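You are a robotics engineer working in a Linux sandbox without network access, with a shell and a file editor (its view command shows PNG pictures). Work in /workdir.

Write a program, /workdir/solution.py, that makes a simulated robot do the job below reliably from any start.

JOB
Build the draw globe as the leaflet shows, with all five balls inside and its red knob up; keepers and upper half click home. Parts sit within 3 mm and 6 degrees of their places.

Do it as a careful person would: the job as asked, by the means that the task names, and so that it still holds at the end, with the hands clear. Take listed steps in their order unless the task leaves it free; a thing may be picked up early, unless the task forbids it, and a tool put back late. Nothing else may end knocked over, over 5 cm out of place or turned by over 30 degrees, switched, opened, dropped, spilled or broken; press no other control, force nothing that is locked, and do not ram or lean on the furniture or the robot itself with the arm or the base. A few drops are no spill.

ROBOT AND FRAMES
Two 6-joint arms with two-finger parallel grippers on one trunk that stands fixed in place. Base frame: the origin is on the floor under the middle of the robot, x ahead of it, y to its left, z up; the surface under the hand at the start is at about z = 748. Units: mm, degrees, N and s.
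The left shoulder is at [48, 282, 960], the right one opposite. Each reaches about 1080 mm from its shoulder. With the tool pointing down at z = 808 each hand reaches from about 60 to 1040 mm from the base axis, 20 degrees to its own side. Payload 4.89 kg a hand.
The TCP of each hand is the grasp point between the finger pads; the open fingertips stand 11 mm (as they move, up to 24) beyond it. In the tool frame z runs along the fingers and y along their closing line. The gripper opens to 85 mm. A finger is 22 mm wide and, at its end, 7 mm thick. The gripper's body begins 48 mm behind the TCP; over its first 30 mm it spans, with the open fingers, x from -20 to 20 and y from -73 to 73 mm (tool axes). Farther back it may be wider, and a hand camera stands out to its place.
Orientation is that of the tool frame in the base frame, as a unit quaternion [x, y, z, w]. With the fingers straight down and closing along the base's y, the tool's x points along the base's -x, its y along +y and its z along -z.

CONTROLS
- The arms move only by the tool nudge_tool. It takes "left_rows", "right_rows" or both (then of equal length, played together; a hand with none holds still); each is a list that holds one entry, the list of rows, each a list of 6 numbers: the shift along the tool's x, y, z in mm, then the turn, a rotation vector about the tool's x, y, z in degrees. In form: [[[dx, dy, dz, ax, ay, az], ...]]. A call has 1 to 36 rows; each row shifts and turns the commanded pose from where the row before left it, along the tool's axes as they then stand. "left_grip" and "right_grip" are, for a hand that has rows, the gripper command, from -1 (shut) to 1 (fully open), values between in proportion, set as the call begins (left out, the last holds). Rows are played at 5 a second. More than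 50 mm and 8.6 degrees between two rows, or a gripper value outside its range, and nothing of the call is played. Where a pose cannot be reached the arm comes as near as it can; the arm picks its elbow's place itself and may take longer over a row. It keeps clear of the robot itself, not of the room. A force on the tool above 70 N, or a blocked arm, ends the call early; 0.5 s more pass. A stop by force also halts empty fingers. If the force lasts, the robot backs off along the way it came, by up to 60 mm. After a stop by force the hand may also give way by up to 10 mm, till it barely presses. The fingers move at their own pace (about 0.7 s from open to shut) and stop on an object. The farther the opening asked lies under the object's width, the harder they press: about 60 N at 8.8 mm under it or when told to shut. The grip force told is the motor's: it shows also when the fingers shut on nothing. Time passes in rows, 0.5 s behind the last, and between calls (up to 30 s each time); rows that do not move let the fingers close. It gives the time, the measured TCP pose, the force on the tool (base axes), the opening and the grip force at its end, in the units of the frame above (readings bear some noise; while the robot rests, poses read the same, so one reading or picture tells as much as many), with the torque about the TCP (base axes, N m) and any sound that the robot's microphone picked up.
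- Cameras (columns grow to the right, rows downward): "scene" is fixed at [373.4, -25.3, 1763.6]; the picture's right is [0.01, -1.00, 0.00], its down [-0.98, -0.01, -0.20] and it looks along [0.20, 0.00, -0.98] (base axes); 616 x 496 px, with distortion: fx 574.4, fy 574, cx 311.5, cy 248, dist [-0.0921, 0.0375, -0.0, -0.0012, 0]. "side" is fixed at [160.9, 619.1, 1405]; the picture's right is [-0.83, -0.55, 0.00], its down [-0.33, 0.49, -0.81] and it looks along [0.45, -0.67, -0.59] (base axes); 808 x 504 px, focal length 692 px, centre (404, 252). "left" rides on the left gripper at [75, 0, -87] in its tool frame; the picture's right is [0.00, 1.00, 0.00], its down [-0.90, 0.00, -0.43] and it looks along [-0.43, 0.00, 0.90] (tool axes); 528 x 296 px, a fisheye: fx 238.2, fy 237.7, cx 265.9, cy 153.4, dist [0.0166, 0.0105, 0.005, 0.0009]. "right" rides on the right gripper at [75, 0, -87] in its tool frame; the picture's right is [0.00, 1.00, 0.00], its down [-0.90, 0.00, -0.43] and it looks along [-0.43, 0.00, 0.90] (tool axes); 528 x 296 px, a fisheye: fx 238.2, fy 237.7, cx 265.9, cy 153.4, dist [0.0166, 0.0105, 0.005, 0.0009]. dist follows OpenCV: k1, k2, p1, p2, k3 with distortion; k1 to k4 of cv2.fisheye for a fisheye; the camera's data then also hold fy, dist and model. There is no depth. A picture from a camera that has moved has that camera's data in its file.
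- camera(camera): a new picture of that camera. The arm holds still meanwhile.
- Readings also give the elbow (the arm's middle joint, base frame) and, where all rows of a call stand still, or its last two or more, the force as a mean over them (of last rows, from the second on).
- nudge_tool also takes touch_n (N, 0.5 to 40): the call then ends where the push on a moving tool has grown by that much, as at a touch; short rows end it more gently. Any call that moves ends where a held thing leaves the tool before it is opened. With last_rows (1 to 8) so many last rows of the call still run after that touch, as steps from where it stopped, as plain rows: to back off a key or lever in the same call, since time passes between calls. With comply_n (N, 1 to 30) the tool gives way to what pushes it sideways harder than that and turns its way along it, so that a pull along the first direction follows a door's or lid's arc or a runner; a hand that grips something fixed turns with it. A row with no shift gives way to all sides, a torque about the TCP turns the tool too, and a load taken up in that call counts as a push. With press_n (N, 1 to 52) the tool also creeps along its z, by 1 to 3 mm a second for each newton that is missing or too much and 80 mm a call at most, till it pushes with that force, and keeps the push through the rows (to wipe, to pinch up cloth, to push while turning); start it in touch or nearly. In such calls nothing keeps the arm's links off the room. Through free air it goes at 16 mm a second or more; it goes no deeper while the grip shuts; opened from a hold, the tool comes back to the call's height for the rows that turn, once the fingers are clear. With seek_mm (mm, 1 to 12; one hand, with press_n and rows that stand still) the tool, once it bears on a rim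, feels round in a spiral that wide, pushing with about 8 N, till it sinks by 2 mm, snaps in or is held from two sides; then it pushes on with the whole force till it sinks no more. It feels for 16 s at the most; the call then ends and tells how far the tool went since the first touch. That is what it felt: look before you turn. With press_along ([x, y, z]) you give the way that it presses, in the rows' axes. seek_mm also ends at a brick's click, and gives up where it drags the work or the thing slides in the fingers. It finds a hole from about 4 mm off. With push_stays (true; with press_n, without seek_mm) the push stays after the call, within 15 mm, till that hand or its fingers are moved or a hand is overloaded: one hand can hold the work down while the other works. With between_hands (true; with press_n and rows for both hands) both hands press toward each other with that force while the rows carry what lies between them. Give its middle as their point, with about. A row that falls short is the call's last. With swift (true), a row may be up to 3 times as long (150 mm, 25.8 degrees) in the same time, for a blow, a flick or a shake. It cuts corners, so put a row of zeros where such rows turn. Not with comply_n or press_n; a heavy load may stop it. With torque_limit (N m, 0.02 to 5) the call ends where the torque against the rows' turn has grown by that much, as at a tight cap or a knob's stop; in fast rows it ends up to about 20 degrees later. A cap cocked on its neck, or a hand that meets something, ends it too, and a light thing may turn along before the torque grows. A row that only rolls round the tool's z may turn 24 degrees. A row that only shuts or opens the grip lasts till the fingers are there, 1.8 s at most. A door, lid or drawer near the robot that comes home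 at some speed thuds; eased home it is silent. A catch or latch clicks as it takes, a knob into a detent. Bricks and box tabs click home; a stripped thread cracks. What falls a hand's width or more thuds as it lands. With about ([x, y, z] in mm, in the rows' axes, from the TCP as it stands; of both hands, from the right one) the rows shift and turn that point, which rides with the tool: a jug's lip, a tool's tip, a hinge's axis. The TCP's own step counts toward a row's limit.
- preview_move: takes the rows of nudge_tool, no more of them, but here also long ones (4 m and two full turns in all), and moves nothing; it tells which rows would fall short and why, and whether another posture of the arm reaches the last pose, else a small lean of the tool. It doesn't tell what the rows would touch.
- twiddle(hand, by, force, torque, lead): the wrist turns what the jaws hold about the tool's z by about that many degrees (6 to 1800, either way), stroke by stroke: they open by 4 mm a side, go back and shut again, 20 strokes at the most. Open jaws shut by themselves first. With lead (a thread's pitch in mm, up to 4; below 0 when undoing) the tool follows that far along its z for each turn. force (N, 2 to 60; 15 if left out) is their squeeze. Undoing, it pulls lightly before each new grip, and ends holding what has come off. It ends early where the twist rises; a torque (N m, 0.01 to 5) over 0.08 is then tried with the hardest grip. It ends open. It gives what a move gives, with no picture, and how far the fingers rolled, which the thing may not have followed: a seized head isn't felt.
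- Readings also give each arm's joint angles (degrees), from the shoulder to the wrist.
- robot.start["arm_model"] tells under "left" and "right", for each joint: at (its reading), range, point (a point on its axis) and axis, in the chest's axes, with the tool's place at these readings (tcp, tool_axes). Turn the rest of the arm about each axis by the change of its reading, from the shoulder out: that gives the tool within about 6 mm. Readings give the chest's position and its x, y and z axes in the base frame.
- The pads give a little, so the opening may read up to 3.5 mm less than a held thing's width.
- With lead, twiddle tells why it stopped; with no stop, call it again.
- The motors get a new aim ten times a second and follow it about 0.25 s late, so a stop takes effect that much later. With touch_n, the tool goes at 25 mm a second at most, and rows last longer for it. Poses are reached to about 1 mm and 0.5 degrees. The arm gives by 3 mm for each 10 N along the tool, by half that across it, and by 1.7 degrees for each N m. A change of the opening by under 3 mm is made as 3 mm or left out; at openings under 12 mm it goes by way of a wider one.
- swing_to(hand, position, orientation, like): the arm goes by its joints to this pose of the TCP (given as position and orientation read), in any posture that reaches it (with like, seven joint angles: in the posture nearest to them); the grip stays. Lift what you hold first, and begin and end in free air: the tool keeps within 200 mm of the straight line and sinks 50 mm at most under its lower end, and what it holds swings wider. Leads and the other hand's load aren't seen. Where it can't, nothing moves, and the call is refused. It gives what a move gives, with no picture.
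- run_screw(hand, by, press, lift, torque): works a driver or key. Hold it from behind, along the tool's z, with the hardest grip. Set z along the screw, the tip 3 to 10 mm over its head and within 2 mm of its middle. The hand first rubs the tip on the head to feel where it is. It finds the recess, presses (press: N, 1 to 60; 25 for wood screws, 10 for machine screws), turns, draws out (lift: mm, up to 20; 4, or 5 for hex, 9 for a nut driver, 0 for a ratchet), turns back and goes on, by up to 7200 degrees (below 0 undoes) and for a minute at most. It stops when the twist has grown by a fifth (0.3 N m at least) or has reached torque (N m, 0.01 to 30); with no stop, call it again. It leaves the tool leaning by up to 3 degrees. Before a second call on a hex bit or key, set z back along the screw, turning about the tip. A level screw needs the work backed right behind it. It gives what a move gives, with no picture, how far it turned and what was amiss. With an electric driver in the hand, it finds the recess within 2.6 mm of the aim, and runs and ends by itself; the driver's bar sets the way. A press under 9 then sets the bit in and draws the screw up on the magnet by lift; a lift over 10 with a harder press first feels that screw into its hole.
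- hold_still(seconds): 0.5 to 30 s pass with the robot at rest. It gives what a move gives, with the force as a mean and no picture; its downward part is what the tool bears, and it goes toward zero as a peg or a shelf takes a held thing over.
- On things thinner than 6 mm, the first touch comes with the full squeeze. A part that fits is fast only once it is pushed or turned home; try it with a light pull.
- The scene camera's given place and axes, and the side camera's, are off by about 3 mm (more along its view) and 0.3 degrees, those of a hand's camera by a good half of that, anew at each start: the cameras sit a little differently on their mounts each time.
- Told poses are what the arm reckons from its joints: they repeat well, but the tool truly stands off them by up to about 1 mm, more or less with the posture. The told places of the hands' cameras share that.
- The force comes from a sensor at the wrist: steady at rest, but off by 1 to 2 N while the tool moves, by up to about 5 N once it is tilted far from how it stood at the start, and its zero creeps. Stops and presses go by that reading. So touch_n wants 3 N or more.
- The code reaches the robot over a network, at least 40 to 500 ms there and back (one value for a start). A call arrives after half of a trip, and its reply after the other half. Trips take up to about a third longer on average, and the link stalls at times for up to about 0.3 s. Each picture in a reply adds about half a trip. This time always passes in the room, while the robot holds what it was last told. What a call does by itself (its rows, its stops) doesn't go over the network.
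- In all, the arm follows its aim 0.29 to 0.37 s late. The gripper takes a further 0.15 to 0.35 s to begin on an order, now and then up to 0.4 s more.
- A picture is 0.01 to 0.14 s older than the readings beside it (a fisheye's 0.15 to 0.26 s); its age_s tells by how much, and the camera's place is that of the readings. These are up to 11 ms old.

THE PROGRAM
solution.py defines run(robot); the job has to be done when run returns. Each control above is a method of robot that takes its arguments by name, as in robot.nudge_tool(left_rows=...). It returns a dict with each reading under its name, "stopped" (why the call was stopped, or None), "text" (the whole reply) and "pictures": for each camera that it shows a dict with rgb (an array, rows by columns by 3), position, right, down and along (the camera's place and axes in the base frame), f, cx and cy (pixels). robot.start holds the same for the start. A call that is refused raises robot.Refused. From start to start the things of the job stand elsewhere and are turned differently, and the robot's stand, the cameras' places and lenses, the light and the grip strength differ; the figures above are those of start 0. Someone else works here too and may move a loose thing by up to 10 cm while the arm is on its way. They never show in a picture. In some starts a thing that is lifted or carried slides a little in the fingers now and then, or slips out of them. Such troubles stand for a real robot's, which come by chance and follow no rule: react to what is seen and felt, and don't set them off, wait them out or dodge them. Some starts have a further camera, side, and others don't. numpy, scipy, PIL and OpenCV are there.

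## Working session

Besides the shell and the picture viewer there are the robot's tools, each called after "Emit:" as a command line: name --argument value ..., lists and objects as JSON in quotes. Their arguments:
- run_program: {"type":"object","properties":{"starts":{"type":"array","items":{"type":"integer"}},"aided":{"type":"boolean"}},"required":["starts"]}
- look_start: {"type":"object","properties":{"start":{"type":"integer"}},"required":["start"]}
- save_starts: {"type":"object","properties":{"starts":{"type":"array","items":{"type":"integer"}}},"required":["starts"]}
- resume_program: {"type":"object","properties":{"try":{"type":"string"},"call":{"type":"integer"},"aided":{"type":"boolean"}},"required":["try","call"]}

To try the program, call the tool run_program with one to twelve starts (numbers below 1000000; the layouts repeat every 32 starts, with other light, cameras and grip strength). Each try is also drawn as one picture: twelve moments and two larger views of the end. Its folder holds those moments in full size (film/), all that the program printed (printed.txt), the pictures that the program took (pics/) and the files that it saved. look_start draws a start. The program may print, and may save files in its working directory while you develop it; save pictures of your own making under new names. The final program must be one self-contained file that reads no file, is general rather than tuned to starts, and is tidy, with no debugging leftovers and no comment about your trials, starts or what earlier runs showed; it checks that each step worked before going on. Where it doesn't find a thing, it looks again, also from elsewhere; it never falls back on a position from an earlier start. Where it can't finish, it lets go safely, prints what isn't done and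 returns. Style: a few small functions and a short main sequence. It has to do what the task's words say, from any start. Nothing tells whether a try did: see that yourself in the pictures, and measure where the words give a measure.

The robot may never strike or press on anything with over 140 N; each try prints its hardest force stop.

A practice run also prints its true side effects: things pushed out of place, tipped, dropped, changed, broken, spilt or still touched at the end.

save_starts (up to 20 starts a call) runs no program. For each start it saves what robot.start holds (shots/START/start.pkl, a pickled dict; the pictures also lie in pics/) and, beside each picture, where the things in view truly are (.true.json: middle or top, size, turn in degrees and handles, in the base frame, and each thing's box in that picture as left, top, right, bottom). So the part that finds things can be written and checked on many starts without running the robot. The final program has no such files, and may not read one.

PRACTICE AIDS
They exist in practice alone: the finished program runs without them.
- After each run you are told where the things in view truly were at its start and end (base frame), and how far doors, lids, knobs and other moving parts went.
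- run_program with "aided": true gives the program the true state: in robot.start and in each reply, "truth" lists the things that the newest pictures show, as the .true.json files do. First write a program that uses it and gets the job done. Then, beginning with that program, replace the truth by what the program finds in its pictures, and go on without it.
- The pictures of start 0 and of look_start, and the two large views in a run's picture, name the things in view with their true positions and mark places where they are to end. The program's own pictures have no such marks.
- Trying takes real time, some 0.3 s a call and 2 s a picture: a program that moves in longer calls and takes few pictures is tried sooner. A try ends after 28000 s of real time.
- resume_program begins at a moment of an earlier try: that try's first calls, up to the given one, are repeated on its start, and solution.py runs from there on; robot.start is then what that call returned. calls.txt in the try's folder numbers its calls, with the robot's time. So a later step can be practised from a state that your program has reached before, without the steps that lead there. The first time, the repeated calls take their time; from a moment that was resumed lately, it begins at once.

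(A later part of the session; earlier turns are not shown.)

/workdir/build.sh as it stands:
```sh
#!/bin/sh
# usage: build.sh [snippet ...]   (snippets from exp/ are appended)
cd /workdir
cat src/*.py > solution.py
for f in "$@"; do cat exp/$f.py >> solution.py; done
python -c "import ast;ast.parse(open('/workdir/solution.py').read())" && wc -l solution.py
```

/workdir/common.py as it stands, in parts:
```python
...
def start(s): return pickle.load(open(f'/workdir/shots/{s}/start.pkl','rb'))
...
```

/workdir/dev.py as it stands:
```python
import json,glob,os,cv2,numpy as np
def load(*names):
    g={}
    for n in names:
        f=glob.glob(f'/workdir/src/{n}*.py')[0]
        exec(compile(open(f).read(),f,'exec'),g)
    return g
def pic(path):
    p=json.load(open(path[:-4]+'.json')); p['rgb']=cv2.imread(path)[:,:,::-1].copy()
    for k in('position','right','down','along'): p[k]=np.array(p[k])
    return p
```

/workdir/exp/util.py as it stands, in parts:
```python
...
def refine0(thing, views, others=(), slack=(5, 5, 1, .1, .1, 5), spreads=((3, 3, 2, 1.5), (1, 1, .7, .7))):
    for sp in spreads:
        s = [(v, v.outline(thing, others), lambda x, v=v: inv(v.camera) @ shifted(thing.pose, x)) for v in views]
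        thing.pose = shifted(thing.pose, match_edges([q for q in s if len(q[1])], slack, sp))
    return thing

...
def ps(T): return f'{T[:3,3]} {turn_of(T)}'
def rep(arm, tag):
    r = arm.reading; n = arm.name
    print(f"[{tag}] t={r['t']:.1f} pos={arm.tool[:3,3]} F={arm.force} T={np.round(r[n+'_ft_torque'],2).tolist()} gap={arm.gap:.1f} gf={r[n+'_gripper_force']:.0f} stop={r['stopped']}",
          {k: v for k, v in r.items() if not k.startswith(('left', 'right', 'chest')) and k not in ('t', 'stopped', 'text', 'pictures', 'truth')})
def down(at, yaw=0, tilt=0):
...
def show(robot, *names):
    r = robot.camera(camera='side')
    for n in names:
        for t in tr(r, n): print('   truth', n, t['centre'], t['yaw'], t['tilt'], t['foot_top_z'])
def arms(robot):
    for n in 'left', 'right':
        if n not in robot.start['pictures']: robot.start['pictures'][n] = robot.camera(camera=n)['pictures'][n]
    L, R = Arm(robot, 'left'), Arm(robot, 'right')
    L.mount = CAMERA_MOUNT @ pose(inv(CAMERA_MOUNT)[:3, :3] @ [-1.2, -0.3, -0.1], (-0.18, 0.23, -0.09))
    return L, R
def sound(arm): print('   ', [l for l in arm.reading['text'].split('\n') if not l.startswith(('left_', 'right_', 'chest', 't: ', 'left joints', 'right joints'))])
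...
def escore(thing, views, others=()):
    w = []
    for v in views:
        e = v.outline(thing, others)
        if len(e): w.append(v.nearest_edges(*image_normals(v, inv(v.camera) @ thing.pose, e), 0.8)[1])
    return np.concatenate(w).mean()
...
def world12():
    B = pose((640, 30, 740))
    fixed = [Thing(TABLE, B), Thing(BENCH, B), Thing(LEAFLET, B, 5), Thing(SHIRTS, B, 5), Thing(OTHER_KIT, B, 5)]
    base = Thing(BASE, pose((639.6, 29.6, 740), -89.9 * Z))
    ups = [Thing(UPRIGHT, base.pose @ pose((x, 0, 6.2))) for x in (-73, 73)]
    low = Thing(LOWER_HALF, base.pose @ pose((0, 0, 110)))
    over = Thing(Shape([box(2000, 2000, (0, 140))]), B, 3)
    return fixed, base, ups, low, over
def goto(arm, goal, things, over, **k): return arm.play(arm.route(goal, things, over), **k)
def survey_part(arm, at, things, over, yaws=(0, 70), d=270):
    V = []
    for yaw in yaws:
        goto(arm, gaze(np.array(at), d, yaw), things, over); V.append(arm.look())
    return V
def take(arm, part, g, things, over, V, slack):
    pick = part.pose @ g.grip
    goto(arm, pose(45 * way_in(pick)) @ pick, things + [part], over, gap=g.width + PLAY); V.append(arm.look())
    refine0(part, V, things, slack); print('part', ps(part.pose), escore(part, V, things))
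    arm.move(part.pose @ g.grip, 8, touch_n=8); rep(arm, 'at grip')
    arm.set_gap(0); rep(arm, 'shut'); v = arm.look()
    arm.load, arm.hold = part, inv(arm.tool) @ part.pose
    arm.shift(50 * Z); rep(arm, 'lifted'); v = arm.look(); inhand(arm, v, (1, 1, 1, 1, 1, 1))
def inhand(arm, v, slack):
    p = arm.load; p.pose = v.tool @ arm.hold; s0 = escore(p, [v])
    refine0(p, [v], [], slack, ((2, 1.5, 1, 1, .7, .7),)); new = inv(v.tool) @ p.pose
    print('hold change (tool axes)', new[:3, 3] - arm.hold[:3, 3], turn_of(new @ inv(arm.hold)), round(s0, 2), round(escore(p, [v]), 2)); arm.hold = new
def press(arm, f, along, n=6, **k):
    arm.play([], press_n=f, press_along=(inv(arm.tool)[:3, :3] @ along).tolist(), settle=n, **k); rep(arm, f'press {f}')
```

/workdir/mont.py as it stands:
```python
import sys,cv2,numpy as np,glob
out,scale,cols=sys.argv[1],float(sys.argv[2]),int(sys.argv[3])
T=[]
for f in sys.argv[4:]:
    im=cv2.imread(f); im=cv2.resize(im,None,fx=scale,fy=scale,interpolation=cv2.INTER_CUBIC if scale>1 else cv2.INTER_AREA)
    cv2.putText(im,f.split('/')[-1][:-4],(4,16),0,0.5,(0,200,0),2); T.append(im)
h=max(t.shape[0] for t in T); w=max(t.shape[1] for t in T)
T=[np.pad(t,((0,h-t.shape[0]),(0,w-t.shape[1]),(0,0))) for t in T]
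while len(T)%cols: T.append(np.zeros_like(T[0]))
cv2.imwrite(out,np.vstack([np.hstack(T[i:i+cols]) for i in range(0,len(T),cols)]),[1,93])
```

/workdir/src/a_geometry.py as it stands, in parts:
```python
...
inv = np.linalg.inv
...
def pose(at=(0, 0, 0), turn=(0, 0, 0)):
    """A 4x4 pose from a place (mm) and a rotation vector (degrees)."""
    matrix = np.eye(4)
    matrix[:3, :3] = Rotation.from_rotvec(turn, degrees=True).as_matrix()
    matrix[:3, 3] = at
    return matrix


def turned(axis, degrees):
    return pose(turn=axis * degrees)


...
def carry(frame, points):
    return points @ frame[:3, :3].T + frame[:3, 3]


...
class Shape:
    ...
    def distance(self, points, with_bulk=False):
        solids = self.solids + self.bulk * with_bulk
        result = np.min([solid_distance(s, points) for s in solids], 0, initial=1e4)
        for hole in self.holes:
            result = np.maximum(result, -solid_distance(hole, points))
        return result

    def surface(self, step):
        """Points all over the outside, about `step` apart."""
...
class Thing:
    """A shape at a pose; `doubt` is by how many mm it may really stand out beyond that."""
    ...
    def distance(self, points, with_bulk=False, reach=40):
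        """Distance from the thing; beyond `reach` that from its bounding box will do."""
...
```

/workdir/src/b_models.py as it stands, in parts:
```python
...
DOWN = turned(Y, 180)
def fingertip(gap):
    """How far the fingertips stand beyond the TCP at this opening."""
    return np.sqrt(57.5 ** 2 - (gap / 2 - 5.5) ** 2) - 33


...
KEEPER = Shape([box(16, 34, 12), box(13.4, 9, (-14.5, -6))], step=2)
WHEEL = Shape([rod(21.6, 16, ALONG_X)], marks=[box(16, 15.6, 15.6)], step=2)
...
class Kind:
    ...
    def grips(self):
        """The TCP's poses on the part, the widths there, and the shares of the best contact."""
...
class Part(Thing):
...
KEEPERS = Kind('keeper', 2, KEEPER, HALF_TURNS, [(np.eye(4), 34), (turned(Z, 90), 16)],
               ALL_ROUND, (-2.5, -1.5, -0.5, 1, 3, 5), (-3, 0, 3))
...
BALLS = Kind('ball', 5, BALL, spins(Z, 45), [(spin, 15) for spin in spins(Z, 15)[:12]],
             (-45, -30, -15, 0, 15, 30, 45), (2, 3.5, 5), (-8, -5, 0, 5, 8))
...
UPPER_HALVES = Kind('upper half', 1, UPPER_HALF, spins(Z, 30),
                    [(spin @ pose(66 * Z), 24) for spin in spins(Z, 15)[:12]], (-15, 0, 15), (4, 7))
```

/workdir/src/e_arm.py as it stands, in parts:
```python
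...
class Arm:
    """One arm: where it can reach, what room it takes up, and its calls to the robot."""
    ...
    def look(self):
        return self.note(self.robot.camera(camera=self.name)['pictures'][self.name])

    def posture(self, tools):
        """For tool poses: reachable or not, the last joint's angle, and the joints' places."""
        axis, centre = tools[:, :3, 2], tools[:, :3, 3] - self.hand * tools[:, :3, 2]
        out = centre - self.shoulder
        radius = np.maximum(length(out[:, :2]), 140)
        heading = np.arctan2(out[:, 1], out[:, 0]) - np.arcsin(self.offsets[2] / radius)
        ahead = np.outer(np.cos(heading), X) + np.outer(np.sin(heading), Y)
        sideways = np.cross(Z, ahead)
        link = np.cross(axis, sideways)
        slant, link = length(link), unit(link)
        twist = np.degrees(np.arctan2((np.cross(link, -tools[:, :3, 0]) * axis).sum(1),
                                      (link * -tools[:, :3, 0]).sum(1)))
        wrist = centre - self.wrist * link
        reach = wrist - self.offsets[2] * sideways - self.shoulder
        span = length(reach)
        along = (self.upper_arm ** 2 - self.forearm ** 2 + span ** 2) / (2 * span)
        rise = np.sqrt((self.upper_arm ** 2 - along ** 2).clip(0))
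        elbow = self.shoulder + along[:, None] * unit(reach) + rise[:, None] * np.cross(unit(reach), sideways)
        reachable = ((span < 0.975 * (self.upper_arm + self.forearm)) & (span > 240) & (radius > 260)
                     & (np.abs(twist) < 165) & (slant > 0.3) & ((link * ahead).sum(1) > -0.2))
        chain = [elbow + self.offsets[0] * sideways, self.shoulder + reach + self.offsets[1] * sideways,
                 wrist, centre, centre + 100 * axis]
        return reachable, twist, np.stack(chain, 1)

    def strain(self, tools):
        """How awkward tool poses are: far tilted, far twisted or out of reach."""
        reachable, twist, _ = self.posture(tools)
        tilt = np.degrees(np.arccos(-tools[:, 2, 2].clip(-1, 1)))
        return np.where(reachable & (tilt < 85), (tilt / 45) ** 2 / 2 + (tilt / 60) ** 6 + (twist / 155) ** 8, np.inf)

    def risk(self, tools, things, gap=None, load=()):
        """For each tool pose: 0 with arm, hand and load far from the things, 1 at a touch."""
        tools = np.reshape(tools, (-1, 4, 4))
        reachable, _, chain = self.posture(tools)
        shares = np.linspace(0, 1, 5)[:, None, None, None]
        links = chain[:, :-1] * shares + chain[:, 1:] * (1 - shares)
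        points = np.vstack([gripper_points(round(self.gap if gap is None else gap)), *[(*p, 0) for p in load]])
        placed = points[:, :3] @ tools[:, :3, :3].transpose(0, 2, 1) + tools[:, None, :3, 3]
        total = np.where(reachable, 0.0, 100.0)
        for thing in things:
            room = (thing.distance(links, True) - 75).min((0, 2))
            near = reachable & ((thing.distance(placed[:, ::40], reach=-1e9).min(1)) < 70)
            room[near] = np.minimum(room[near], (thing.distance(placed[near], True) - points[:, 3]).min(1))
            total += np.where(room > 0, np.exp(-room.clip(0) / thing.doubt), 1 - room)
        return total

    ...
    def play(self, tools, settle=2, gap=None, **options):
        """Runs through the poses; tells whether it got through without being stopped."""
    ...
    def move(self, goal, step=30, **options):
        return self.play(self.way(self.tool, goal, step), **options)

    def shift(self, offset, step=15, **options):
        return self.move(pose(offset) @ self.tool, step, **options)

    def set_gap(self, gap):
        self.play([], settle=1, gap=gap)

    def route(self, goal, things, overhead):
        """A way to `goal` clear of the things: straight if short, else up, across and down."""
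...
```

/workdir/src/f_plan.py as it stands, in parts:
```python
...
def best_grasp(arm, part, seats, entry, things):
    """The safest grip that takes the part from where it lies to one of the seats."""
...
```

```bash
cd /workdir; cat > t1.py <<'EOF'
from dev import *; from common import *
g=load('a_','b_','c_','e_','f_'); exec(open('exp/util.py').read(),g); globals().update(g)
class Rb: start=start(12)
L=Arm(Rb,'left'); R=Arm(Rb,'right')
fixed, base, ups, low, over = world12()
k=Part(KEEPERS,pose((464,99.5,747.8),(-29.8,86.4,29.7)))
things=fixed+[base,low]+ups
seat=ups[1].pose@pose(123.8*Z)
for A in L,R:
    t=time.time(); g=best_grasp(A,k,[seat],Z,things); print(g.cost,time.time()-t)
grip = DOWN @ turned(Y, -45) @ pose((0, 0, -1 - fingertip(34)))
print(np.abs(KEEPERS.grips[0]-grip).max((1,2)).min())
for T in k.pose@grip,k.pose@grip@turned(Z,180), seat@grip:
    print(L.strain(T[None]),L.posture(T[None])[:2],[L.risk(T,[t],34).round(2).tolist() for t in things])
EOF
python t1.py
```

```text
inf 0.45461201667785645
2080.162644122096 0.1580977439880371
0.35355339059327306
[0.7] (array([ True]), array([-35.4])) [[0.5], [0.0], [0.0], [0.0], [0.0], [0.0], [24.64], [0.0], [0.0]]
[1.3] (array([ True]), array([144.6])) [[0.5], [8.57], [0.0], [0.0], [0.0], [0.0], [24.64], [0.0], [0.0]]
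[0.7] (array([ True]), array([71.3])) [[0.0], [0.0], [0.0], [0.0], [0.0], [0.0], [1.47], [0.0], [0.23]]
```

```bash
cd /workdir; python - <<'EOF'
p='/workdir/src/e_arm.py'; s=open(p).read()
s=s.replace("room = (thing.distance(links, True) - 75).min((0, 2))","room = (thing.distance(links, True, reach=110) - 70).min((0, 2))")
s=s.replace("centre + 100 * axis]","centre + 65 * axis]")
open(p,'w').write(s)
EOF
python t1.py; ./build.sh util e4
```

```text
6.6704310715382595 0.6432771682739258
1898.0743515810339 0.20118260383605957
0.35355339059327306
[0.7] (array([ True]), array([-35.4])) [[0.5], [0.0], [0.0], [0.0], [0.0], [0.0], [0.0], [0.0], [0.0]]
[1.3] (array([ True]), array([144.6])) [[0.5], [8.57], [0.0], [0.0], [0.0], [0.0], [0.0], [0.0], [0.0]]
[0.7] (array([ True]), array([71.3])) [[0.0], [0.0], [0.0], [0.0], [0.0], [0.0], [1.47], [0.0], [0.23]]
751 solution.py
```

Emit:
resume_program --try "010_start12" --call 108 --aided true

```text
start 12: the program ran to its end; ended at 335 s after 49 calls; force stops 0; side effects: globe wheel is still touched; picture: runs/012_start12/film.png
truly, at the start (base frame, mm): draw globe base middle [640.0, 30.0, 752.0], turned -90.0 degrees; forked upright middle [529.0, 109.0, 799.0], turned 58.0 degrees; forked upright middle [453.0, -35.0, 799.0], turned 100.0 degrees; lower globe half middle [705.0, 238.0, 779.0], turned -90.0 degrees; number ball middle [532.0, -220.0, 755.0], turned 66.0 degrees; number ball middle [526.0, -11.0, 747.0], turned -168.0 degrees; number ball middle [451.0, -273.0, 747.0], turned 34.0 degrees; number ball middle [505.0, -21.0, 747.0], turned -41.0 degrees; number ball middle [740.0, 12.0, 747.0], turned 52.0 degrees; hand wheel middle [749.0, 99.0, 761.0], turned -179.0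 degrees; axle keeper middle [531.0, 355.0, 748.0], turned 59.0 degrees; axle keeper middle [461.0, 97.0, 748.0], turned -142.0 degrees; upper globe half middle [706.0, -158.0, 785.0], turned -165.0 degrees; batter funnel middle [705.0, -415.0, 800.0], turned -90.0 degrees; drip catcher middle [580.0, -380.0, 761.0], turned -90.0 degrees; thumb nut middle [510.0, -380.0, 756.0], turned -90.0 degrees
truly, at the end (base frame, mm): draw globe base middle [640.0, 30.0, 752.0], turned -90.0 degrees; forked upright middle [640.0, 104.0, 805.0], turned -90.0 degrees; forked upright middle [640.0, -43.0, 805.0], turned -90.0 degrees; lower globe half middle [641.0, 30.0, 826.0], turned -90.0 degrees; number ball middle [532.0, -220.0, 755.0], turned 66.0 degrees; number ball middle [526.0, -11.0, 747.0], turned -168.0 degrees; number ball middle [451.0, -273.0, 747.0], turned 34.0 degrees; number ball middle [505.0, -21.0, 747.0], turned -41.0 degrees; number ball middle [740.0, 12.0, 747.0], turned 52.0 degrees; hand wheel middle [639.0, -60.0, 850.0], turned 90.0 degrees; axle keeper middle [640.0, 104.0, 867.0], turned 91.0 degrees; axle keeper middle [640.0, -42.0, 867.0], turned 90.0 degrees; upper globe half middle [706.0, -158.0, 785.0], turned -165.0 degrees; draw globe leaflet middle [894.0, 9.0, 873.0], turned -90.0 degrees; drip catcher middle [580.0, -380.0, 761.0], turned -90.0 degrees; thumb nut middle [510.0, -380.0, 756.0], turned -90.0 degrees
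asked; the commanded pose now lies on the row's line, as far along as the tool got"}
  off seat [-0.3  0.2  2.1] [ 0.2  0.  -0.2]
   truth axle keeper [640.0, 103.0, 867.0] 90.0 0 [856.0, 877.0]
   truth axle keeper [640.0, -43.0, 868.0] 90.0 0 [857.0, 878.0]
[touch] t=279.3 pos=[639.6 -44.1 901.3] F=[0.  0.  0.5] T=[-0.03, 0.0, 0.0] gap=0.0 gf=40 stop=stopped in row 7 (left hand): the force on the tool changed by as much as was asked; the commanded pose now lies on the row's line, as far along as the tool got {'stopped in row 7 (left hand)': "the force on the tool changed by as much as was asked; the commanded pose now lies on the row's line, as far along as the tool got"}
[press 10] t=281.4 pos=[640.  -44.5 901.1] F=[-0.6  0.2  9.2] T=[0.01, 0.01, -0.01] gap=0.0 gf=40 stop=None {}
[press 15] t=283.6 pos=[640.1 -45.1 901.2] F=[-0.6  0.7 14.7] T=[-0.02, 0.0, -0.01] gap=0.0 gf=40 stop=None {}
[press 20] t=285.7 pos=[640.4 -44.8 900. ] F=[-2.5  0.9 19.3] T=[0.1, 0.03, -0.01] gap=0.0 gf=40 stop=None {'heard': 'snap'}
[press 50] t=287.8 pos=[640.5 -45.8 900. ] F=[-5.9  3.6 50. ] T=[0.29, 0.15, -0.02] gap=0.0 gf=40 stop=None {}
   truth axle keeper [640.0, 103.0, 867.0] 91.0 0 [856.0, 877.0]
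   truth axle keeper [640.0, -44.0, 867.0] 90.0 0 [856.0, 877.0]
   truth draw globe base [640.0, 30.0, 752.0] -90.0 0 [740.0, 764.0]
wheel [748.3  98.4 762.1] [  -0.1   -3.5 -178.9]
plan 2.9539163795871812 43 [-8.1  0.  14.6] [178.5   0.   23.5] [[-1.  -0.   0.3]
 [-0.   1.  -0. ]
 [-0.3 -0.  -1. ]] [[-0.   1.   0.3]
 [ 1.   0.   0. ]
 [-0.   0.3 -1. ]] 3.5332894325256348
part [748.8  98.5 762.5] [  -0.1   -4.3 -179.5] 0.6374936173871657
[at grip] t=316.7 pos=[756.9  99.2 777.1] F=[0.  0.1 0.1] T=[-0.01, 0.0, 0.05] gap=53.3 gf=0 stop=None {}
[shut] t=318.9 pos=[756.9  99.2 777.1] F=[-0.4  0.   2.6] T=[0.03, 0.04, 0.03] gap=42.9 gf=50 stop=None {}
[lifted] t=321.5 pos=[756.6  99.4 827.4] F=[ 0.4 -0.3 -1.3] T=[0.03, 0.08, 0.01] gap=42.9 gf=49 stop=None {}
hold change (tool axes) [-1.   0.5  0.9] [ 0.1 -0.5 -0.2] 0.47 0.66
hold change (tool axes) [-0.2 -0.1  0.2] [ 0.1  0.  -0.2] 0.56 0.57
  lower [  2.4  -0.1 109.7] [-0.6  0.2 -0.1]
[in] t=334.4 pos=[639.4 -68.9 865.4] F=[-0.5 -0.8 -0.4] T=[0.08, -0.1, -0.04] gap=42.9 gf=50 stop=None {}
  off seat [ 2.  0. -0.] [ 0. -0. -0.]
   truth hand wheel [639.0, -60.0, 850.0] 90.0 2 [828.0, 872.0]
   truth draw globe base [640.0, 30.0, 752.0] -90.0 0 [740.0, 764.0]
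   truth lower globe half [641.0, 30.0, 826.0] -90.0 2 [792.0, 859.0]
```

```bash
cd /workdir; tail -3 runs/012_start12/calls.txt
cat > exp/e5.py <<'EOF'

def run(robot):
    L, R = arms(robot)
    fixed, base, ups, low, over = world12()
    ks = [Thing(KEEPER, u.pose @ pose(124.3 * Z)) for u in ups]
    upper = Part(UPPER_HALVES, pose((706, -158, 748)))
    w = Thing(WHEEL, low.pose @ pose(90 * X))
    things = fixed + [base, low, w] + ks + ups
    t0 = L.tool
    L.shift(6 * Y, 1, touch_n=3); rep(L, 'wheel stop'); print(L.tool[:3, 3] - t0[:3, 3]); show(robot, 'hand wheel', 'draw globe base', 'lower globe half')
    L.move(t0); L.set_gap(53); L.look(); L.shift(60 * Z); L.look(); show(robot, 'hand wheel', 'draw globe base', 'lower globe half')
    balls = [Part(BALLS, pose(p)) for p in [(526, -11, 747.5), (505, -21, 747.5), (740, 12, 747.5), (532, -220, 755.5), (451, -273, 747.5)]]
    for b in list(balls):
        balls.remove(b); others = things + balls + [upper]
        V = survey_part(L, b.pose[:3, 3], others, over, (0,))
        refine0(b, V, others, (3, 3, .1, .01, .01, .01)); print('ball', ps(b.pose), escore(b, V, others))
        t = time.time(); g = best_grasp(L, b, [low.pose @ pose(-17 * Z)], Z, others)
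        print('plan', g.cost, g.width, ps(g.grip), time.time() - t)
        take(L, b, g, others, over, V, (2, 2, .2, .01, .01, .01))
        goto(L, pose(45 * Z) @ g.seat @ inv(L.hold), others, over)
        L.move(g.seat @ inv(L.hold), 10, touch_n=4); rep(L, 'in'); L.load = None
        L.set_gap(25); sound(L); L.shift(70 * Z); L.look()
    show(robot, 'number ball', 'lower globe half', 'hand wheel')
    V = survey_part(L, upper.pose[:3, 3], things, over, (0, 80), 300)
    refine0(upper, V, things, (3, 3, .5, .1, .1, .01)); print('upper', ps(upper.pose), escore(upper, V, things))
    g = best_grasp(L, upper, [low.pose], Z, things); print('plan', g.cost, g.width, ps(g.grip))
    take(L, upper, g, things, over, V, (2, 2, .2, .1, .1, .01))
    goto(L, pose(40 * Z) @ g.seat @ inv(L.hold), things, over); v = L.look(); inhand(L, v, (.5,) * 6)
    old = low.pose; refine0(low, [v], ups + ks + [w, upper], (1, 1, .5, 3, 3, .5)); print('  lower', ps(inv(base.pose) @ low.pose))
    seat = low.pose @ inv(old) @ g.seat
    L.move(pose(12 * Z) @ seat @ inv(L.hold)); L.look()
    L.move(pose(-4 * Z) @ seat @ inv(L.hold), 2, touch_n=4); rep(L, 'in'); print('  off seat', ps(inv(seat) @ upper.pose)); L.look()
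    for f in 10, 15, 20, 30, 40: press(L, f, -Z); print('  off seat', ps(inv(seat) @ upper.pose))
    L.look(); L.load = None; L.set_gap(60); L.shift(60 * Z); L.look(); show(robot, 'upper globe half', 'lower globe half', 'hand wheel')
    L.play([], settle=30); show(robot, 'upper globe half', 'lower globe half', 'hand wheel')
EOF
sed -i "s/^def rep(arm, tag):/def rep(arm, tag):\n    arm.reading['stopped'] = arm.reading['stopped'] and arm.reading['stopped'][:60]/; s/not k.startswith(('left', 'right', 'chest'))/not k.startswith(('left', 'right', 'chest', 'stopped'))/" exp/util.py
./build.sh util e5
```

```text
155 334.4 s nudge_tool
156 334.7 s camera
157 335.2 s camera
746 solution.py
```

Emit:
resume_program --try "012_start12" --call 155 --aided true

```text
start 12: the program ran to its end; ended at 658 s after 110 calls; force stops 0; side effects: none; picture: runs/013_start12/film.png
truly, at the start (base frame, mm): draw globe base middle [640.0, 30.0, 752.0], turned -90.0 degrees; forked upright middle [529.0, 109.0, 799.0], turned 58.0 degrees; forked upright middle [453.0, -35.0, 799.0], turned 100.0 degrees; lower globe half middle [705.0, 238.0, 779.0], turned -90.0 degrees; number ball middle [532.0, -220.0, 755.0], turned 66.0 degrees; number ball middle [526.0, -11.0, 747.0], turned -168.0 degrees; number ball middle [451.0, -273.0, 747.0], turned 34.0 degrees; number ball middle [505.0, -21.0, 747.0], turned -41.0 degrees; number ball middle [740.0, 12.0, 747.0], turned 52.0 degrees; hand wheel middle [749.0, 99.0, 761.0], turned -179.0 degrees; axle keeper middle [531.0, 355.0, 748.0], turned 59.0 degrees; axle keeper middle [461.0, 97.0, 748.0], turned -142.0 degrees; upper globe half middle [706.0, -158.0, 785.0], turned -165.0 degrees; batter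 funnel middle [705.0, -415.0, 800.0], turned -90.0 degrees; drip catcher middle [580.0, -380.0, 761.0], turned -90.0 degrees; thumb nut middle [510.0, -380.0, 756.0], turned -90.0 degrees
truly, at the end (base frame, mm): draw globe base middle [615.0, 47.0, 752.0], turned -101.0 degrees; forked upright middle [629.0, 121.0, 805.0], turned -101.0 degrees; forked upright middle [601.0, -26.0, 805.0], turned -101.0 degrees; lower globe half middle [609.0, 47.0, 827.0], turned -101.0 degrees; number ball middle [604.0, 48.0, 815.0], turned -98.0 degrees; number ball middle [629.0, 42.0, 815.0], turned -29.0 degrees; number ball middle [617.0, 54.0, 812.0], turned 61.0 degrees; number ball middle [615.0, 38.0, 812.0], turned 156.0 degrees; hand wheel middle [597.0, -48.0, 850.0], turned 79.0 degrees; axle keeper middle [629.0, 123.0, 867.0], turned 80.0 degrees; axle keeper middle [601.0, -28.0, 867.0], turned 79.0 degrees; upper globe half middle [637.0, 28.0, 893.0], turned -179.0 degrees; draw globe leaflet middle [894.0, 9.0, 873.0], turned -90.0 degrees; bridge bar middle [510.0, -625.0, 754.0], turned -90.0 degrees; thumb nut middle [510.0, -455.0, 756.0], turned -90.0 degrees; batter funnel middle [705.0, -415.0, 800.0], turned -90.0 degrees
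l [630.0, 23.0, 813.0] -139.0 108 [803.0, 823.0]
   truth number ball [640.0, 31.0, 820.0] 37.0 25 [808.0, 831.0]
   truth number ball [629.0, 38.0, 813.0] -87.0 100 [801.0, 824.0]
   truth number ball [648.0, 20.0, 813.0] 142.0 115 [802.0, 824.0]
   truth lower globe half [640.0, 31.0, 825.0] -90.0 0 [794.0, 857.0]
   truth hand wheel [639.0, -60.0, 850.0] 90.0 0 [828.0, 871.0]
upper [ 705.3 -158.8  748.4] [-0.  0.  0.] 0.5149770936806056
plan 0.004110032890171931 24 [-0.   0.  83.1] [  0. 180.   0.]
part [ 705.5 -158.7  748. ] [-0.   0.1  0. ] 0.5102349616190671
[at grip] t=621.3 pos=[ 705.6 -158.7  831.1] F=[-0.3  0.4 -0.4] T=[-0.07, -0.05, -0.02] gap=33.7 gf=0 stop=None {}
[shut] t=623.0 pos=[ 705.6 -158.7  831.1] F=[-0.6  0.5 -0.3] T=[-0.08, -0.04, -0.03] gap=23.7 gf=50 stop=None {}
[lifted] t=625.6 pos=[ 705.1 -158.6  881.9] F=[-0.4  0.3 -1.5] T=[-0.05, -0.06, -0.01] gap=23.7 gf=50 stop=None {}
hold change (tool axes) [-0.2  0.2  0.3] [-0.1  0.2  0. ] 0.52 0.55
hold change (tool axes) [-0.  -0.2  0.2] [ 0.3 -0.4  0. ] 0.1 0.12
  lower [  0.8  -0.2 109.7] [-3.3  5.4  0.1]
[in] t=633.4 pos=[645.6  20.6 954.6] F=[-0.3  1.2  0.7] T=[-0.07, -0.14, -0.03] gap=24.8 gf=50 stop=stopped in row 4 (left hand): the force on the tool changed  {}
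  off seat [ 0.4  1.  21. ] [-0.4 -0.5 -0.1]
[press 10] t=636.0 pos=[645.3  20.8 954.5] F=[1.2 1.4 9.2] T=[-0.36, 0.12, 0.03] gap=24.8 gf=50 stop=None {}
  off seat [-0.4  1.3 20.8] [-0.2 -0.2  0. ]
[press 15] t=638.2 pos=[645.7  20.7 954. ] F=[ 1.2  2.3 14.4] T=[-0.52, 0.28, 0.0] gap=24.8 gf=50 stop=None {}
  off seat [ 0.1  0.9 20.3] [-0.6 -0.2 -0.1]
[press 20] t=640.3 pos=[646.9  21.2 952.8] F=[ 1.9  3.  19.9] T=[-0.72, 0.46, -0.01] gap=24.8 gf=50 stop=None {}
  off seat [ 1.3  1.4 19.2] [-0.9 -0.4  0. ]
[press 30] t=642.4 pos=[648.7  21.7 943.8] F=[ 7.1  3.5 22. ] T=[-0.95, 0.26, 0.24] gap=26.3 gf=50 stop=None {}
  off seat [ 4.2  2.1 10.3] [-1.  -0.9  0.4]
[press 40] t=644.6 pos=[650.   22.1 935.3] F=[ 8.3  7.2 34.2] T=[-1.47, 0.42, 0.29] gap=27.4 gf=50 stop=None {}
  off seat [6.7 1.1 2. ] [-2.1 -1.4  0.2]
   truth upper globe half [637.0, 28.0, 893.0] -179.0 23 [834.0, 952.0]
   truth lower globe half [609.0, 47.0, 827.0] -101.0 14 [783.0, 870.0]
   truth hand wheel [597.0, -48.0, 850.0] 79.0 14 [824.0, 876.0]
   truth upper globe half [637.0, 28.0, 893.0] -179.0 23 [834.0, 952.0]
   truth lower globe half [609.0, 47.0, 827.0] -101.0 14 [783.0, 870.0]
   truth hand wheel [597.0, -48.0, 850.0] 79.0 14 [824.0, 876.0]
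```

```bash
cd /workdir; cut -c1-200 runs/013_start12/printed.txt | head -90; python mont.py v/m.jpg 0.9 3 $(ls runs/013_start12/pics/*left.png | tail -12)
```

```text
[wheel stop] t=337.9 pos=[640.  -63.2 866.4] F=[-0.4 -1.7 -0.7] T=[0.08, -0.02, -0.03] gap=42.9 gf=50 stop=stopped in row 9 (left hand): the force on the tool changed  {}
[0.9 5.2 0.8]
   truth hand wheel [640.0, -55.0, 850.0] 90.0 2 [828.0, 872.0]
   truth draw globe base [640.0, 30.0, 752.0] -90.0 0 [740.0, 764.0]
   truth lower globe half [641.0, 35.0, 826.0] -90.0 2 [793.0, 859.0]
   truth hand wheel [639.0, -60.0, 850.0] 90.0 2 [828.0, 872.0]
   truth draw globe base [640.0, 30.0, 752.0] -90.0 0 [740.0, 764.0]
   truth lower globe half [641.0, 31.0, 825.0] -90.0 2 [792.0, 859.0]
ball [525.6 -11.7 747.5] [-0.  0. -0.] 0.5683544652798521
plan 9.246410952431347 15 [-2.2 -3.7 23.5] [-139.3  -80.4  -37.3] 20.57213068008423
part [525.3 -12.5 747.5] [-0.  0. -0.] 0.5777593160074082
[at grip] t=379.4 pos=[523.1 -16.3 771. ] F=[-1.3  0.6 -0.2] T=[-0.08, -0.18, -0.16] gap=25.5 gf=0 stop=None {}
[shut] t=380.9 pos=[523.1 -16.3 771. ] F=[-1.2  0.4 -0.3] T=[-0.05, -0.16, -0.15] gap=14.8 gf=49 stop=None {}
[lifted] t=383.5 pos=[523.7 -15.6 821.1] F=[-1.5  0.4 -1.1] T=[0.01, -0.21, -0.17] gap=14.8 gf=50 stop=None {}
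hold change (tool axes) [-0.4  0.3  0. ] [ 0. -0.  0.] 0.49 0.6
[in] t=391.3 pos=[640.2  26.5 856.8] F=[-0.7  0.1  0.3] T=[-0.05, -0.08, -0.08] gap=14.8 gf=50 stop=None {}
    []
ball [503.6 -21.2 747.5] [-0. -0. -0.] 0.5935139804192451
plan 2.975054703970496 15 [ 2.1 -7.7 19.5] [-109.6 -142.8   -0. ] 32.82432293891907
part [504.9 -22.1 747.5] [-0. -0. -0.] 0.5331175472335334
[at grip] t=438.6 pos=[507.  -29.8 766.9] F=[-0.2  0.1 -0.5] T=[0.0, -0.03, 0.0] gap=25.2 gf=0 stop=None {}
[shut] t=440.3 pos=[507.  -29.8 766.9] F=[-0.1  0.1  0. ] T=[0.0, -0.01, 0.0] gap=14.8 gf=50 stop=None {}
[lifted] t=442.9 pos=[507.  -30.  817.2] F=[ 0.   0.1 -1.2] T=[-0.02, 0.0, -0.03] gap=14.8 gf=50 stop=None {}
hold change (tool axes) [-0.3 -0.1 -0.5] [-0. -0. -0.] 0.36 0.58
[in] t=451.7 pos=[647.2  31.6 852.3] F=[-0.7 -0.1 -0.1] T=[0.01, -0.13, 0.03] gap=14.8 gf=50 stop=None {}
    []
ball [736.5  10.1 747.5] [-0. -0. -0.] 0.5698029264581109
plan 3.6569224444085475 15 [ 4.  -6.9 19.5] [-155.9   90.     0. ] 12.584463119506836
part [739.   11.9 747.4] [ 0. -0. -0.] 0.48298971054717166
[at grip] t=480.7 pos=[743.    5.  766.8] F=[-0.4  0.  -0.2] T=[0.02, -0.06, -0.01] gap=24.8 gf=0 stop=None {}
[shut] t=482.3 pos=[743.    5.  766.8] F=[-0.7  0.1 -0.2] T=[0.0, -0.1, -0.01] gap=14.8 gf=50 stop=None {}
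[lifted] t=484.9 pos=[743.2   4.5 817.2] F=[ 0.1  0.2 -1.3] T=[-0.01, -0.01, -0.01] gap=14.8 gf=50 stop=None {}
hold change (tool axes) [-0.3  0.1 -0. ] [0. 0. 0.] 0.52 0.56
[in] t=494.7 pos=[631.1  31.9 852.8] F=[-0.3  0.3 -0.4] T=[-0.02, -0.03, 0.01] gap=14.8 gf=50 stop=None {}
    []
ball [ 530.3 -219.6  755.5] [-0. -0. -0.] 0.33437965220991095
plan 2.9764566096732 15 [ 0.   8.  19.5] [-127.3 -127.3   -0. ] 21.07646894454956
part [ 530.3 -219.9  755.5] [ 0. -0. -0.] 0.22394533872591513
[at grip] t=532.1 pos=[ 530.3 -211.9  775. ] F=[-0.2  0.1 -0.5] T=[-0.02, -0.04, 0.0] gap=24.8 gf=0 stop=None {}
[shut] t=533.7 pos=[ 530.3 -211.9  775. ] F=[-0.1  0.4 -0.3] T=[-0.04, -0.03, 0.0] gap=14.8 gf=50 stop=None {}
[lifted] t=536.3 pos=[ 530.3 -211.7  824.7] F=[-0.1  0.1 -1.3] T=[-0.02, -0.01, -0.02] gap=14.8 gf=50 stop=None {}
hold change (tool axes) [-1.2  0.  -0.7] [-0. -0. -0.] 0.15 0.6
[in] t=545.1 pos=[630.2  29.5 851.5] F=[-0.1  0.3 -0.3] T=[-0.06, -0.05, 0.01] gap=14.8 gf=50 stop=None {}
    []
ball [ 450.3 -273.4  747.5] [-0.  0. -0.] 0.6572035833437011
plan 2.984105223537209 15 [-0.   0.  19.5] [  0. 180.   0.] 36.597954511642456
part [ 451.2 -273.3  747.5] [-0.  0. -0.] 0.6426753062459692
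[at grip] t=589.6 pos=[ 451.2 -273.3  767. ] F=[-0.2  0.   0.1] T=[-0.01, -0.06, 0.01] gap=24.8 gf=0 stop=None {}
[shut] t=591.2 pos=[ 451.2 -273.3  767. ] F=[-0.1  0.   0.3] T=[0.01, -0.04, -0.01] gap=14.8 gf=50 stop=None {}
[lifted] t=593.8 pos=[ 450.8 -273.4  816.6] F=[-0.5  0.  -1.1] T=[0.0, -0.1, -0.01] gap=14.8 gf=50 stop=None {}
hold change (tool axes) [-0.5  0.3  0.1] [ 0. -0.  0.] 0.38 0.57
[in] t=601.7 pos=[638.7  29.2 852.2] F=[-0.4  0.4 -0.1] T=[-0.06, -0.1, 0.01] gap=14.8 gf=50 stop=None {}
    []
   truth number ball [646.0, 44.0, 813.0] 162.0 109 [803.0, 824.0]
   truth number ball [630.0, 23.0, 813.0] -139.0 108 [803.0, 823.0]
   truth number ball [640.0, 31.0, 820.0] 37.0 25 [808.0, 831.0]
   truth number ball [629.0, 38.0, 813.0] -87.0 100 [801.0, 824.0]
   truth number ball [648.0, 20.0, 813.0] 142.0 115 [802.0, 824.0]
   truth lower globe half [640.0, 31.0, 825.0] -90.0 0 [794.0, 857.0]
   truth hand wheel [639.0, -60.0, 850.0] 90.0 0 [828.0, 871.0]
upper [ 705.3 -158.8  748.4] [-0.  0.  0.] 0.5149770936806056
plan 0.004110032890171931 24 [-0.   0.  83.1] [  0. 180.   0.]
part [ 705.5 -158.7  748. ] [-0.   0.1  0. ] 0.5102349616190671
[at grip] t=621.3 pos=[ 705.6 -158.7  831.1] F=[-0.3  0.4 -0.4] T=[-0.07, -0.05, -0.02] gap=33.7 gf=0 stop=None {}
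[shut] t=623.0 pos=[ 705.6 -158.7  831.1] F=[-0.6  0.5 -0.3] T=[-0.08, -0.04, -0.03] gap=23.7 gf=50 stop=None {}
[lifted] t=625.6 pos=[ 705.1 -158.6  881.9] F=[-0.4  0.3 -1.5] T=[-0.05, -0.06, -0.01] gap=23.7 gf=50 stop=None {}
hold change (tool axes) [-0.2  0.2  0.3] [-0.1  0.2  0. ] 0.52 0.55
hold change (tool axes) [-0.  -0.2  0.2] [ 0.3 -0.4  0. ] 0.1 0.12
  lower [  0.8  -0.2 109.7] [-3.3  5.4  0.1]
[in] t=633.4 pos=[645.6  20.6 954.6] F=[-0.3  1.2  0.7] T=[-0.07, -0.14, -0.03] gap=24.8 gf=50 stop=stopped in row 4 (left hand): the force on the tool changed  {}
  off seat [ 0.4  1.  21. ] [-0.4 -0.5 -0.1]
[press 10] t=636.0 pos=[645.3  20.8 954.5] F=[1.2 1.4 9.2] T=[-0.36, 0.12, 0.03] gap=24.8 gf=50 stop=None {}
  off seat [-0.4  1.3 20.8] [-0.2 -0.2  0. ]
[press 15] t=638.2 pos=[645.7  20.7 954. ] F=[ 1.2  2.3 14.4] T=[-0.52, 0.28, 0.0] gap=24.8 gf=50 stop=None {}
  off seat [ 0.1  0.9 20.3] [-0.6 -0.2 -0.1]
[press 20] t=640.3 pos=[646.9  21.2 952.8] F=[ 1.9  3.  19.9] T=[-0.72, 0.46, -0.01] gap=24.8 gf=50 stop=None {}
  off seat [ 1.3  1.4 19.2] [-0.9 -0.4  0. ]
[press 30] t=642.4 pos=[648.7  21.7 943.8] F=[ 7.1  3.5 22. ] T=[-0.95, 0.26, 0.24] gap=26.3 gf=50 stop=None {}
  off seat [ 4.2  2.1 10.3] [-1.  -0.9  0.4]
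[press 40] t=644.6 pos=[650.   22.1 935.3] F=[ 8.3  7.2 34.2] T=[-1.47, 0.42, 0.29] gap=27.4 gf=50 stop=None {}
  off seat [6.7 1.1 2. ] [-2.1 -1.4  0.2]
   truth upper globe half [637.0, 28.0, 893.0] -179.0 23 [834.0, 952.0]
   truth lower globe half [609.0, 47.0, 827.0] -101.0 14 [783.0, 870.0]
   truth hand wheel [597.0, -48.0, 850.0] 79.0 14 [824.0, 876.0]
   truth upper globe half [637.0, 28.0, 893.0] -179.0 23 [834.0, 952.0]
   truth lower globe half [609.0, 47.0, 827.0] -101.0 14 [783.0, 870.0]
   truth hand wheel [597.0, -48.0, 850.0] 79.0 14 [824.0, 876.0]
```

View /workdir/v/m.jpg

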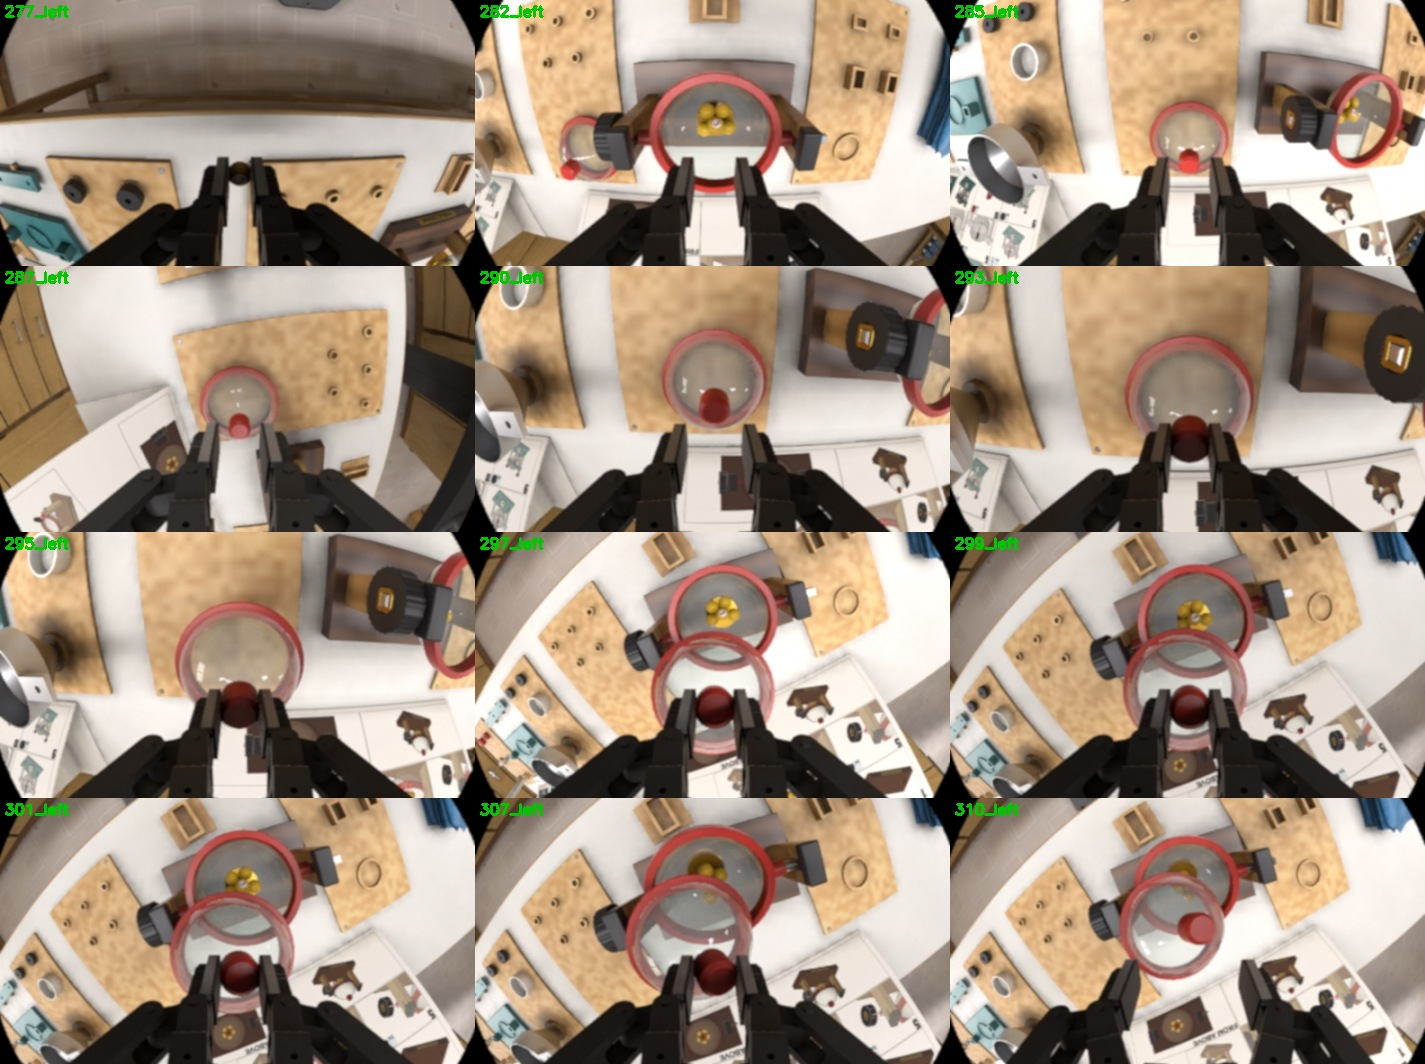

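```bash
cd /workdir; cat > t1.py <<'EOF'
from dev import *; from common import *
g=load('a_','b_','c_','e_','f_'); exec(open('exp/util.py').read(),g); globals().update(g)
class Rb: start=start(12)
L=Arm(Rb,'left'); R=Arm(Rb,'right')
fixed, base, ups, low, over = world12()
ks = [Thing(KEEPER, u.pose @ pose(124.3 * Z)) for u in ups]
upper = Part(UPPER_HALVES, pose((705.5, -158.7, 748)))
w = Thing(WHEEL, low.pose @ pose(90 * X))
things = fixed + [base, low, w] + ks + ups
g = best_grasp(L, upper, [low.pose], Z, things)
L.tool=pose(50*Z)@upper.pose@g.grip; L.load=upper; L.hold=inv(g.grip); L.reading['left_finger_gap']=24
r=L.route(pose(40 * Z) @ g.seat @ inv(L.hold), things, over)
for T in r: print(T[:3,3], L.risk(T,things,load=carry(L.hold,upper.shape.surface(8))))
EOF
python t1.py; grep -n . runs/013_start12/calls.txt | sed -n 245,256p; ls runs/013_start12/film
```

```text
[ 696.1 -131.8  894.3] [0.]
[ 686.7 -104.9  907.4] [4.6]
[677.3 -78.  920.6] [24.9]
[667.8 -51.1 933.7] [22.4]
[658.4 -24.2 946.8] [11.2]
[649.    2.7 960. ] [0.7]
[639.6  29.6 973.1] [0.]
245:245 623.3 s camera
246:246 625.6 s nudge_tool
247:247 626.0 s camera
248:248 629.1 s nudge_tool
249:249 629.4 s camera
250:250 631.4 s nudge_tool
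251:251 631.7 s camera
252:252 633.4 s nudge_tool
253:253 633.7 s camera
254:254 636.0 s nudge_tool
255:255 638.2 s nudge_tool
256:256 640.3 s nudge_tool
00_222s.png
01_248s.png
02_262s.png
03_292s.png
04_330s.png
05_350s.png
06_396s.png
07_435s.png
08_482s.png
09_586s.png
10_617s.png
11_658s.png
```

```bash
cd /workdir; cat >> t1.py <<'EOF'
ld=carry(L.hold,upper.shape.surface(8))
for t in things: print(L.risk([L.tool,r[-1]],[t],load=ld))
print(ld.min(0),ld.max(0))
EOF
python t1.py | tail -14
```

```text
[639.6  29.6 973.1] [0.]
[0. 0.]
[0. 0.]
[0. 0.]
[0. 0.]
[0. 0.]
[0. 0.]
[0. 0.]
[0. 0.]
[0. 0.]
[0. 0.]
[0. 0.]
[0. 0.]
[-54.  -54.   10.1] [54.  54.  83.1]
```

```bash
cd /workdir; sed -n '/def route/,$p' src/e_arm.py; cat >> t1.py <<'EOF'
print(L.risk([L.tool,*r],[over],load=ld))
print(L.risk([pose(100*Z)@t for t in r],[over],load=ld))
print(L.risk([pose(200*Z)@t for t in r],[over],load=ld))
EOF
python t1.py | tail -3
```

```text
    def route(self, goal, things, overhead):
        """A way to `goal` clear of the things: straight if short, else up, across and down."""
        start = self.tool
        load = carry(self.hold, self.load.shape.surface(8)) if self.load else ()
        far = length(goal[:3, 3] - start[:3, 3]) > 130
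        allowed = 0.05 + 1.2 * self.risk([start, goal], things, load=load).max()
        best = np.inf, None
        for height in [0, *np.arange(max(start[2, 3], goal[2, 3]), 1200, 25)]:
            corners = [start, *[pose(Z * max(0, height - end[2, 3])) @ end for end in (start, goal)], goal]
            legs = list(zip(corners, corners[1:]))
            risk = self.risk([tool for leg in legs for tool in self.way(*leg, 12)], things, load=load).max()
            if far:
                risk += self.risk([corners[1], *self.way(*legs[1], 40)], [overhead], load=load).max()
            if risk < best[0]:
                up, across, down = [self.way(*leg, 40) for leg in legs]
                best = risk, up + up[-1:] + across + across[-1:] + down if height else across
            if risk < allowed:
                break
        return best[1]
[71.  69.9 56.7 43.6 30.4 17.3  4.1  0. ]
[0. 0. 0. 0. 0. 0. 0.]
[100. 100.   0.   0.   0.   0.   0.]
```

```bash
cd /workdir
cat > exp/e6.py <<'EOF'

def run(robot):
    L, R = arms(robot)
    fixed, base, ups, low, over = world12()
    ks = [Thing(KEEPER, u.pose @ pose(124.3 * Z)) for u in ups]
    upper = Part(UPPER_HALVES, pose((705.5, -158.7, 798)))
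    w = Thing(WHEEL, low.pose @ pose(90 * X))
    things = fixed + [base, low, w] + ks + ups
    L.load, L.hold = upper, inv(L.tool) @ upper.pose
    inhand(L, L.look(), (1,) * 6)
    L.move(pose((-120, 0, 0)) @ L.tool); L.shift(110 * Z)
    seat = low.pose @ turned(Z, 90)
    L.move(pose(60 * Z) @ seat @ inv(L.hold)); v0 = L.look()
    L.move(pose(30 * Z) @ seat @ inv(L.hold)); v = L.look(); inhand(L, v, (.5,) * 6)
    old = low.pose; refine0(low, [v0, v], ups + ks + [w], (1, 1, .5, .3, 3, .5)); print('  lower', ps(inv(base.pose) @ low.pose), escore(low, [v0, v]))
    seat = low.pose @ inv(old) @ seat
    L.move(pose(12 * Z) @ seat @ inv(L.hold)); L.look()
    L.move(pose(-4 * Z) @ seat @ inv(L.hold), 2, touch_n=4); rep(L, 'in'); print('  off seat', ps(inv(seat) @ upper.pose)); L.look()
    show(robot, 'upper globe half', 'lower globe half')
    for f in 10, 15, 20, 30, 40:
        press(L, f, -Z); print('  off seat', ps(inv(seat) @ upper.pose))
        if 'heard' in L.reading: break
    L.look(); L.load = None; L.set_gap(60); L.shift(60 * Z); L.look(); show(robot, 'upper globe half', 'lower globe half', 'hand wheel')
    L.play([], settle=30); show(robot, 'upper globe half', 'lower globe half', 'hand wheel')
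EOF
./build.sh util e6
```

```text
735 solution.py
```

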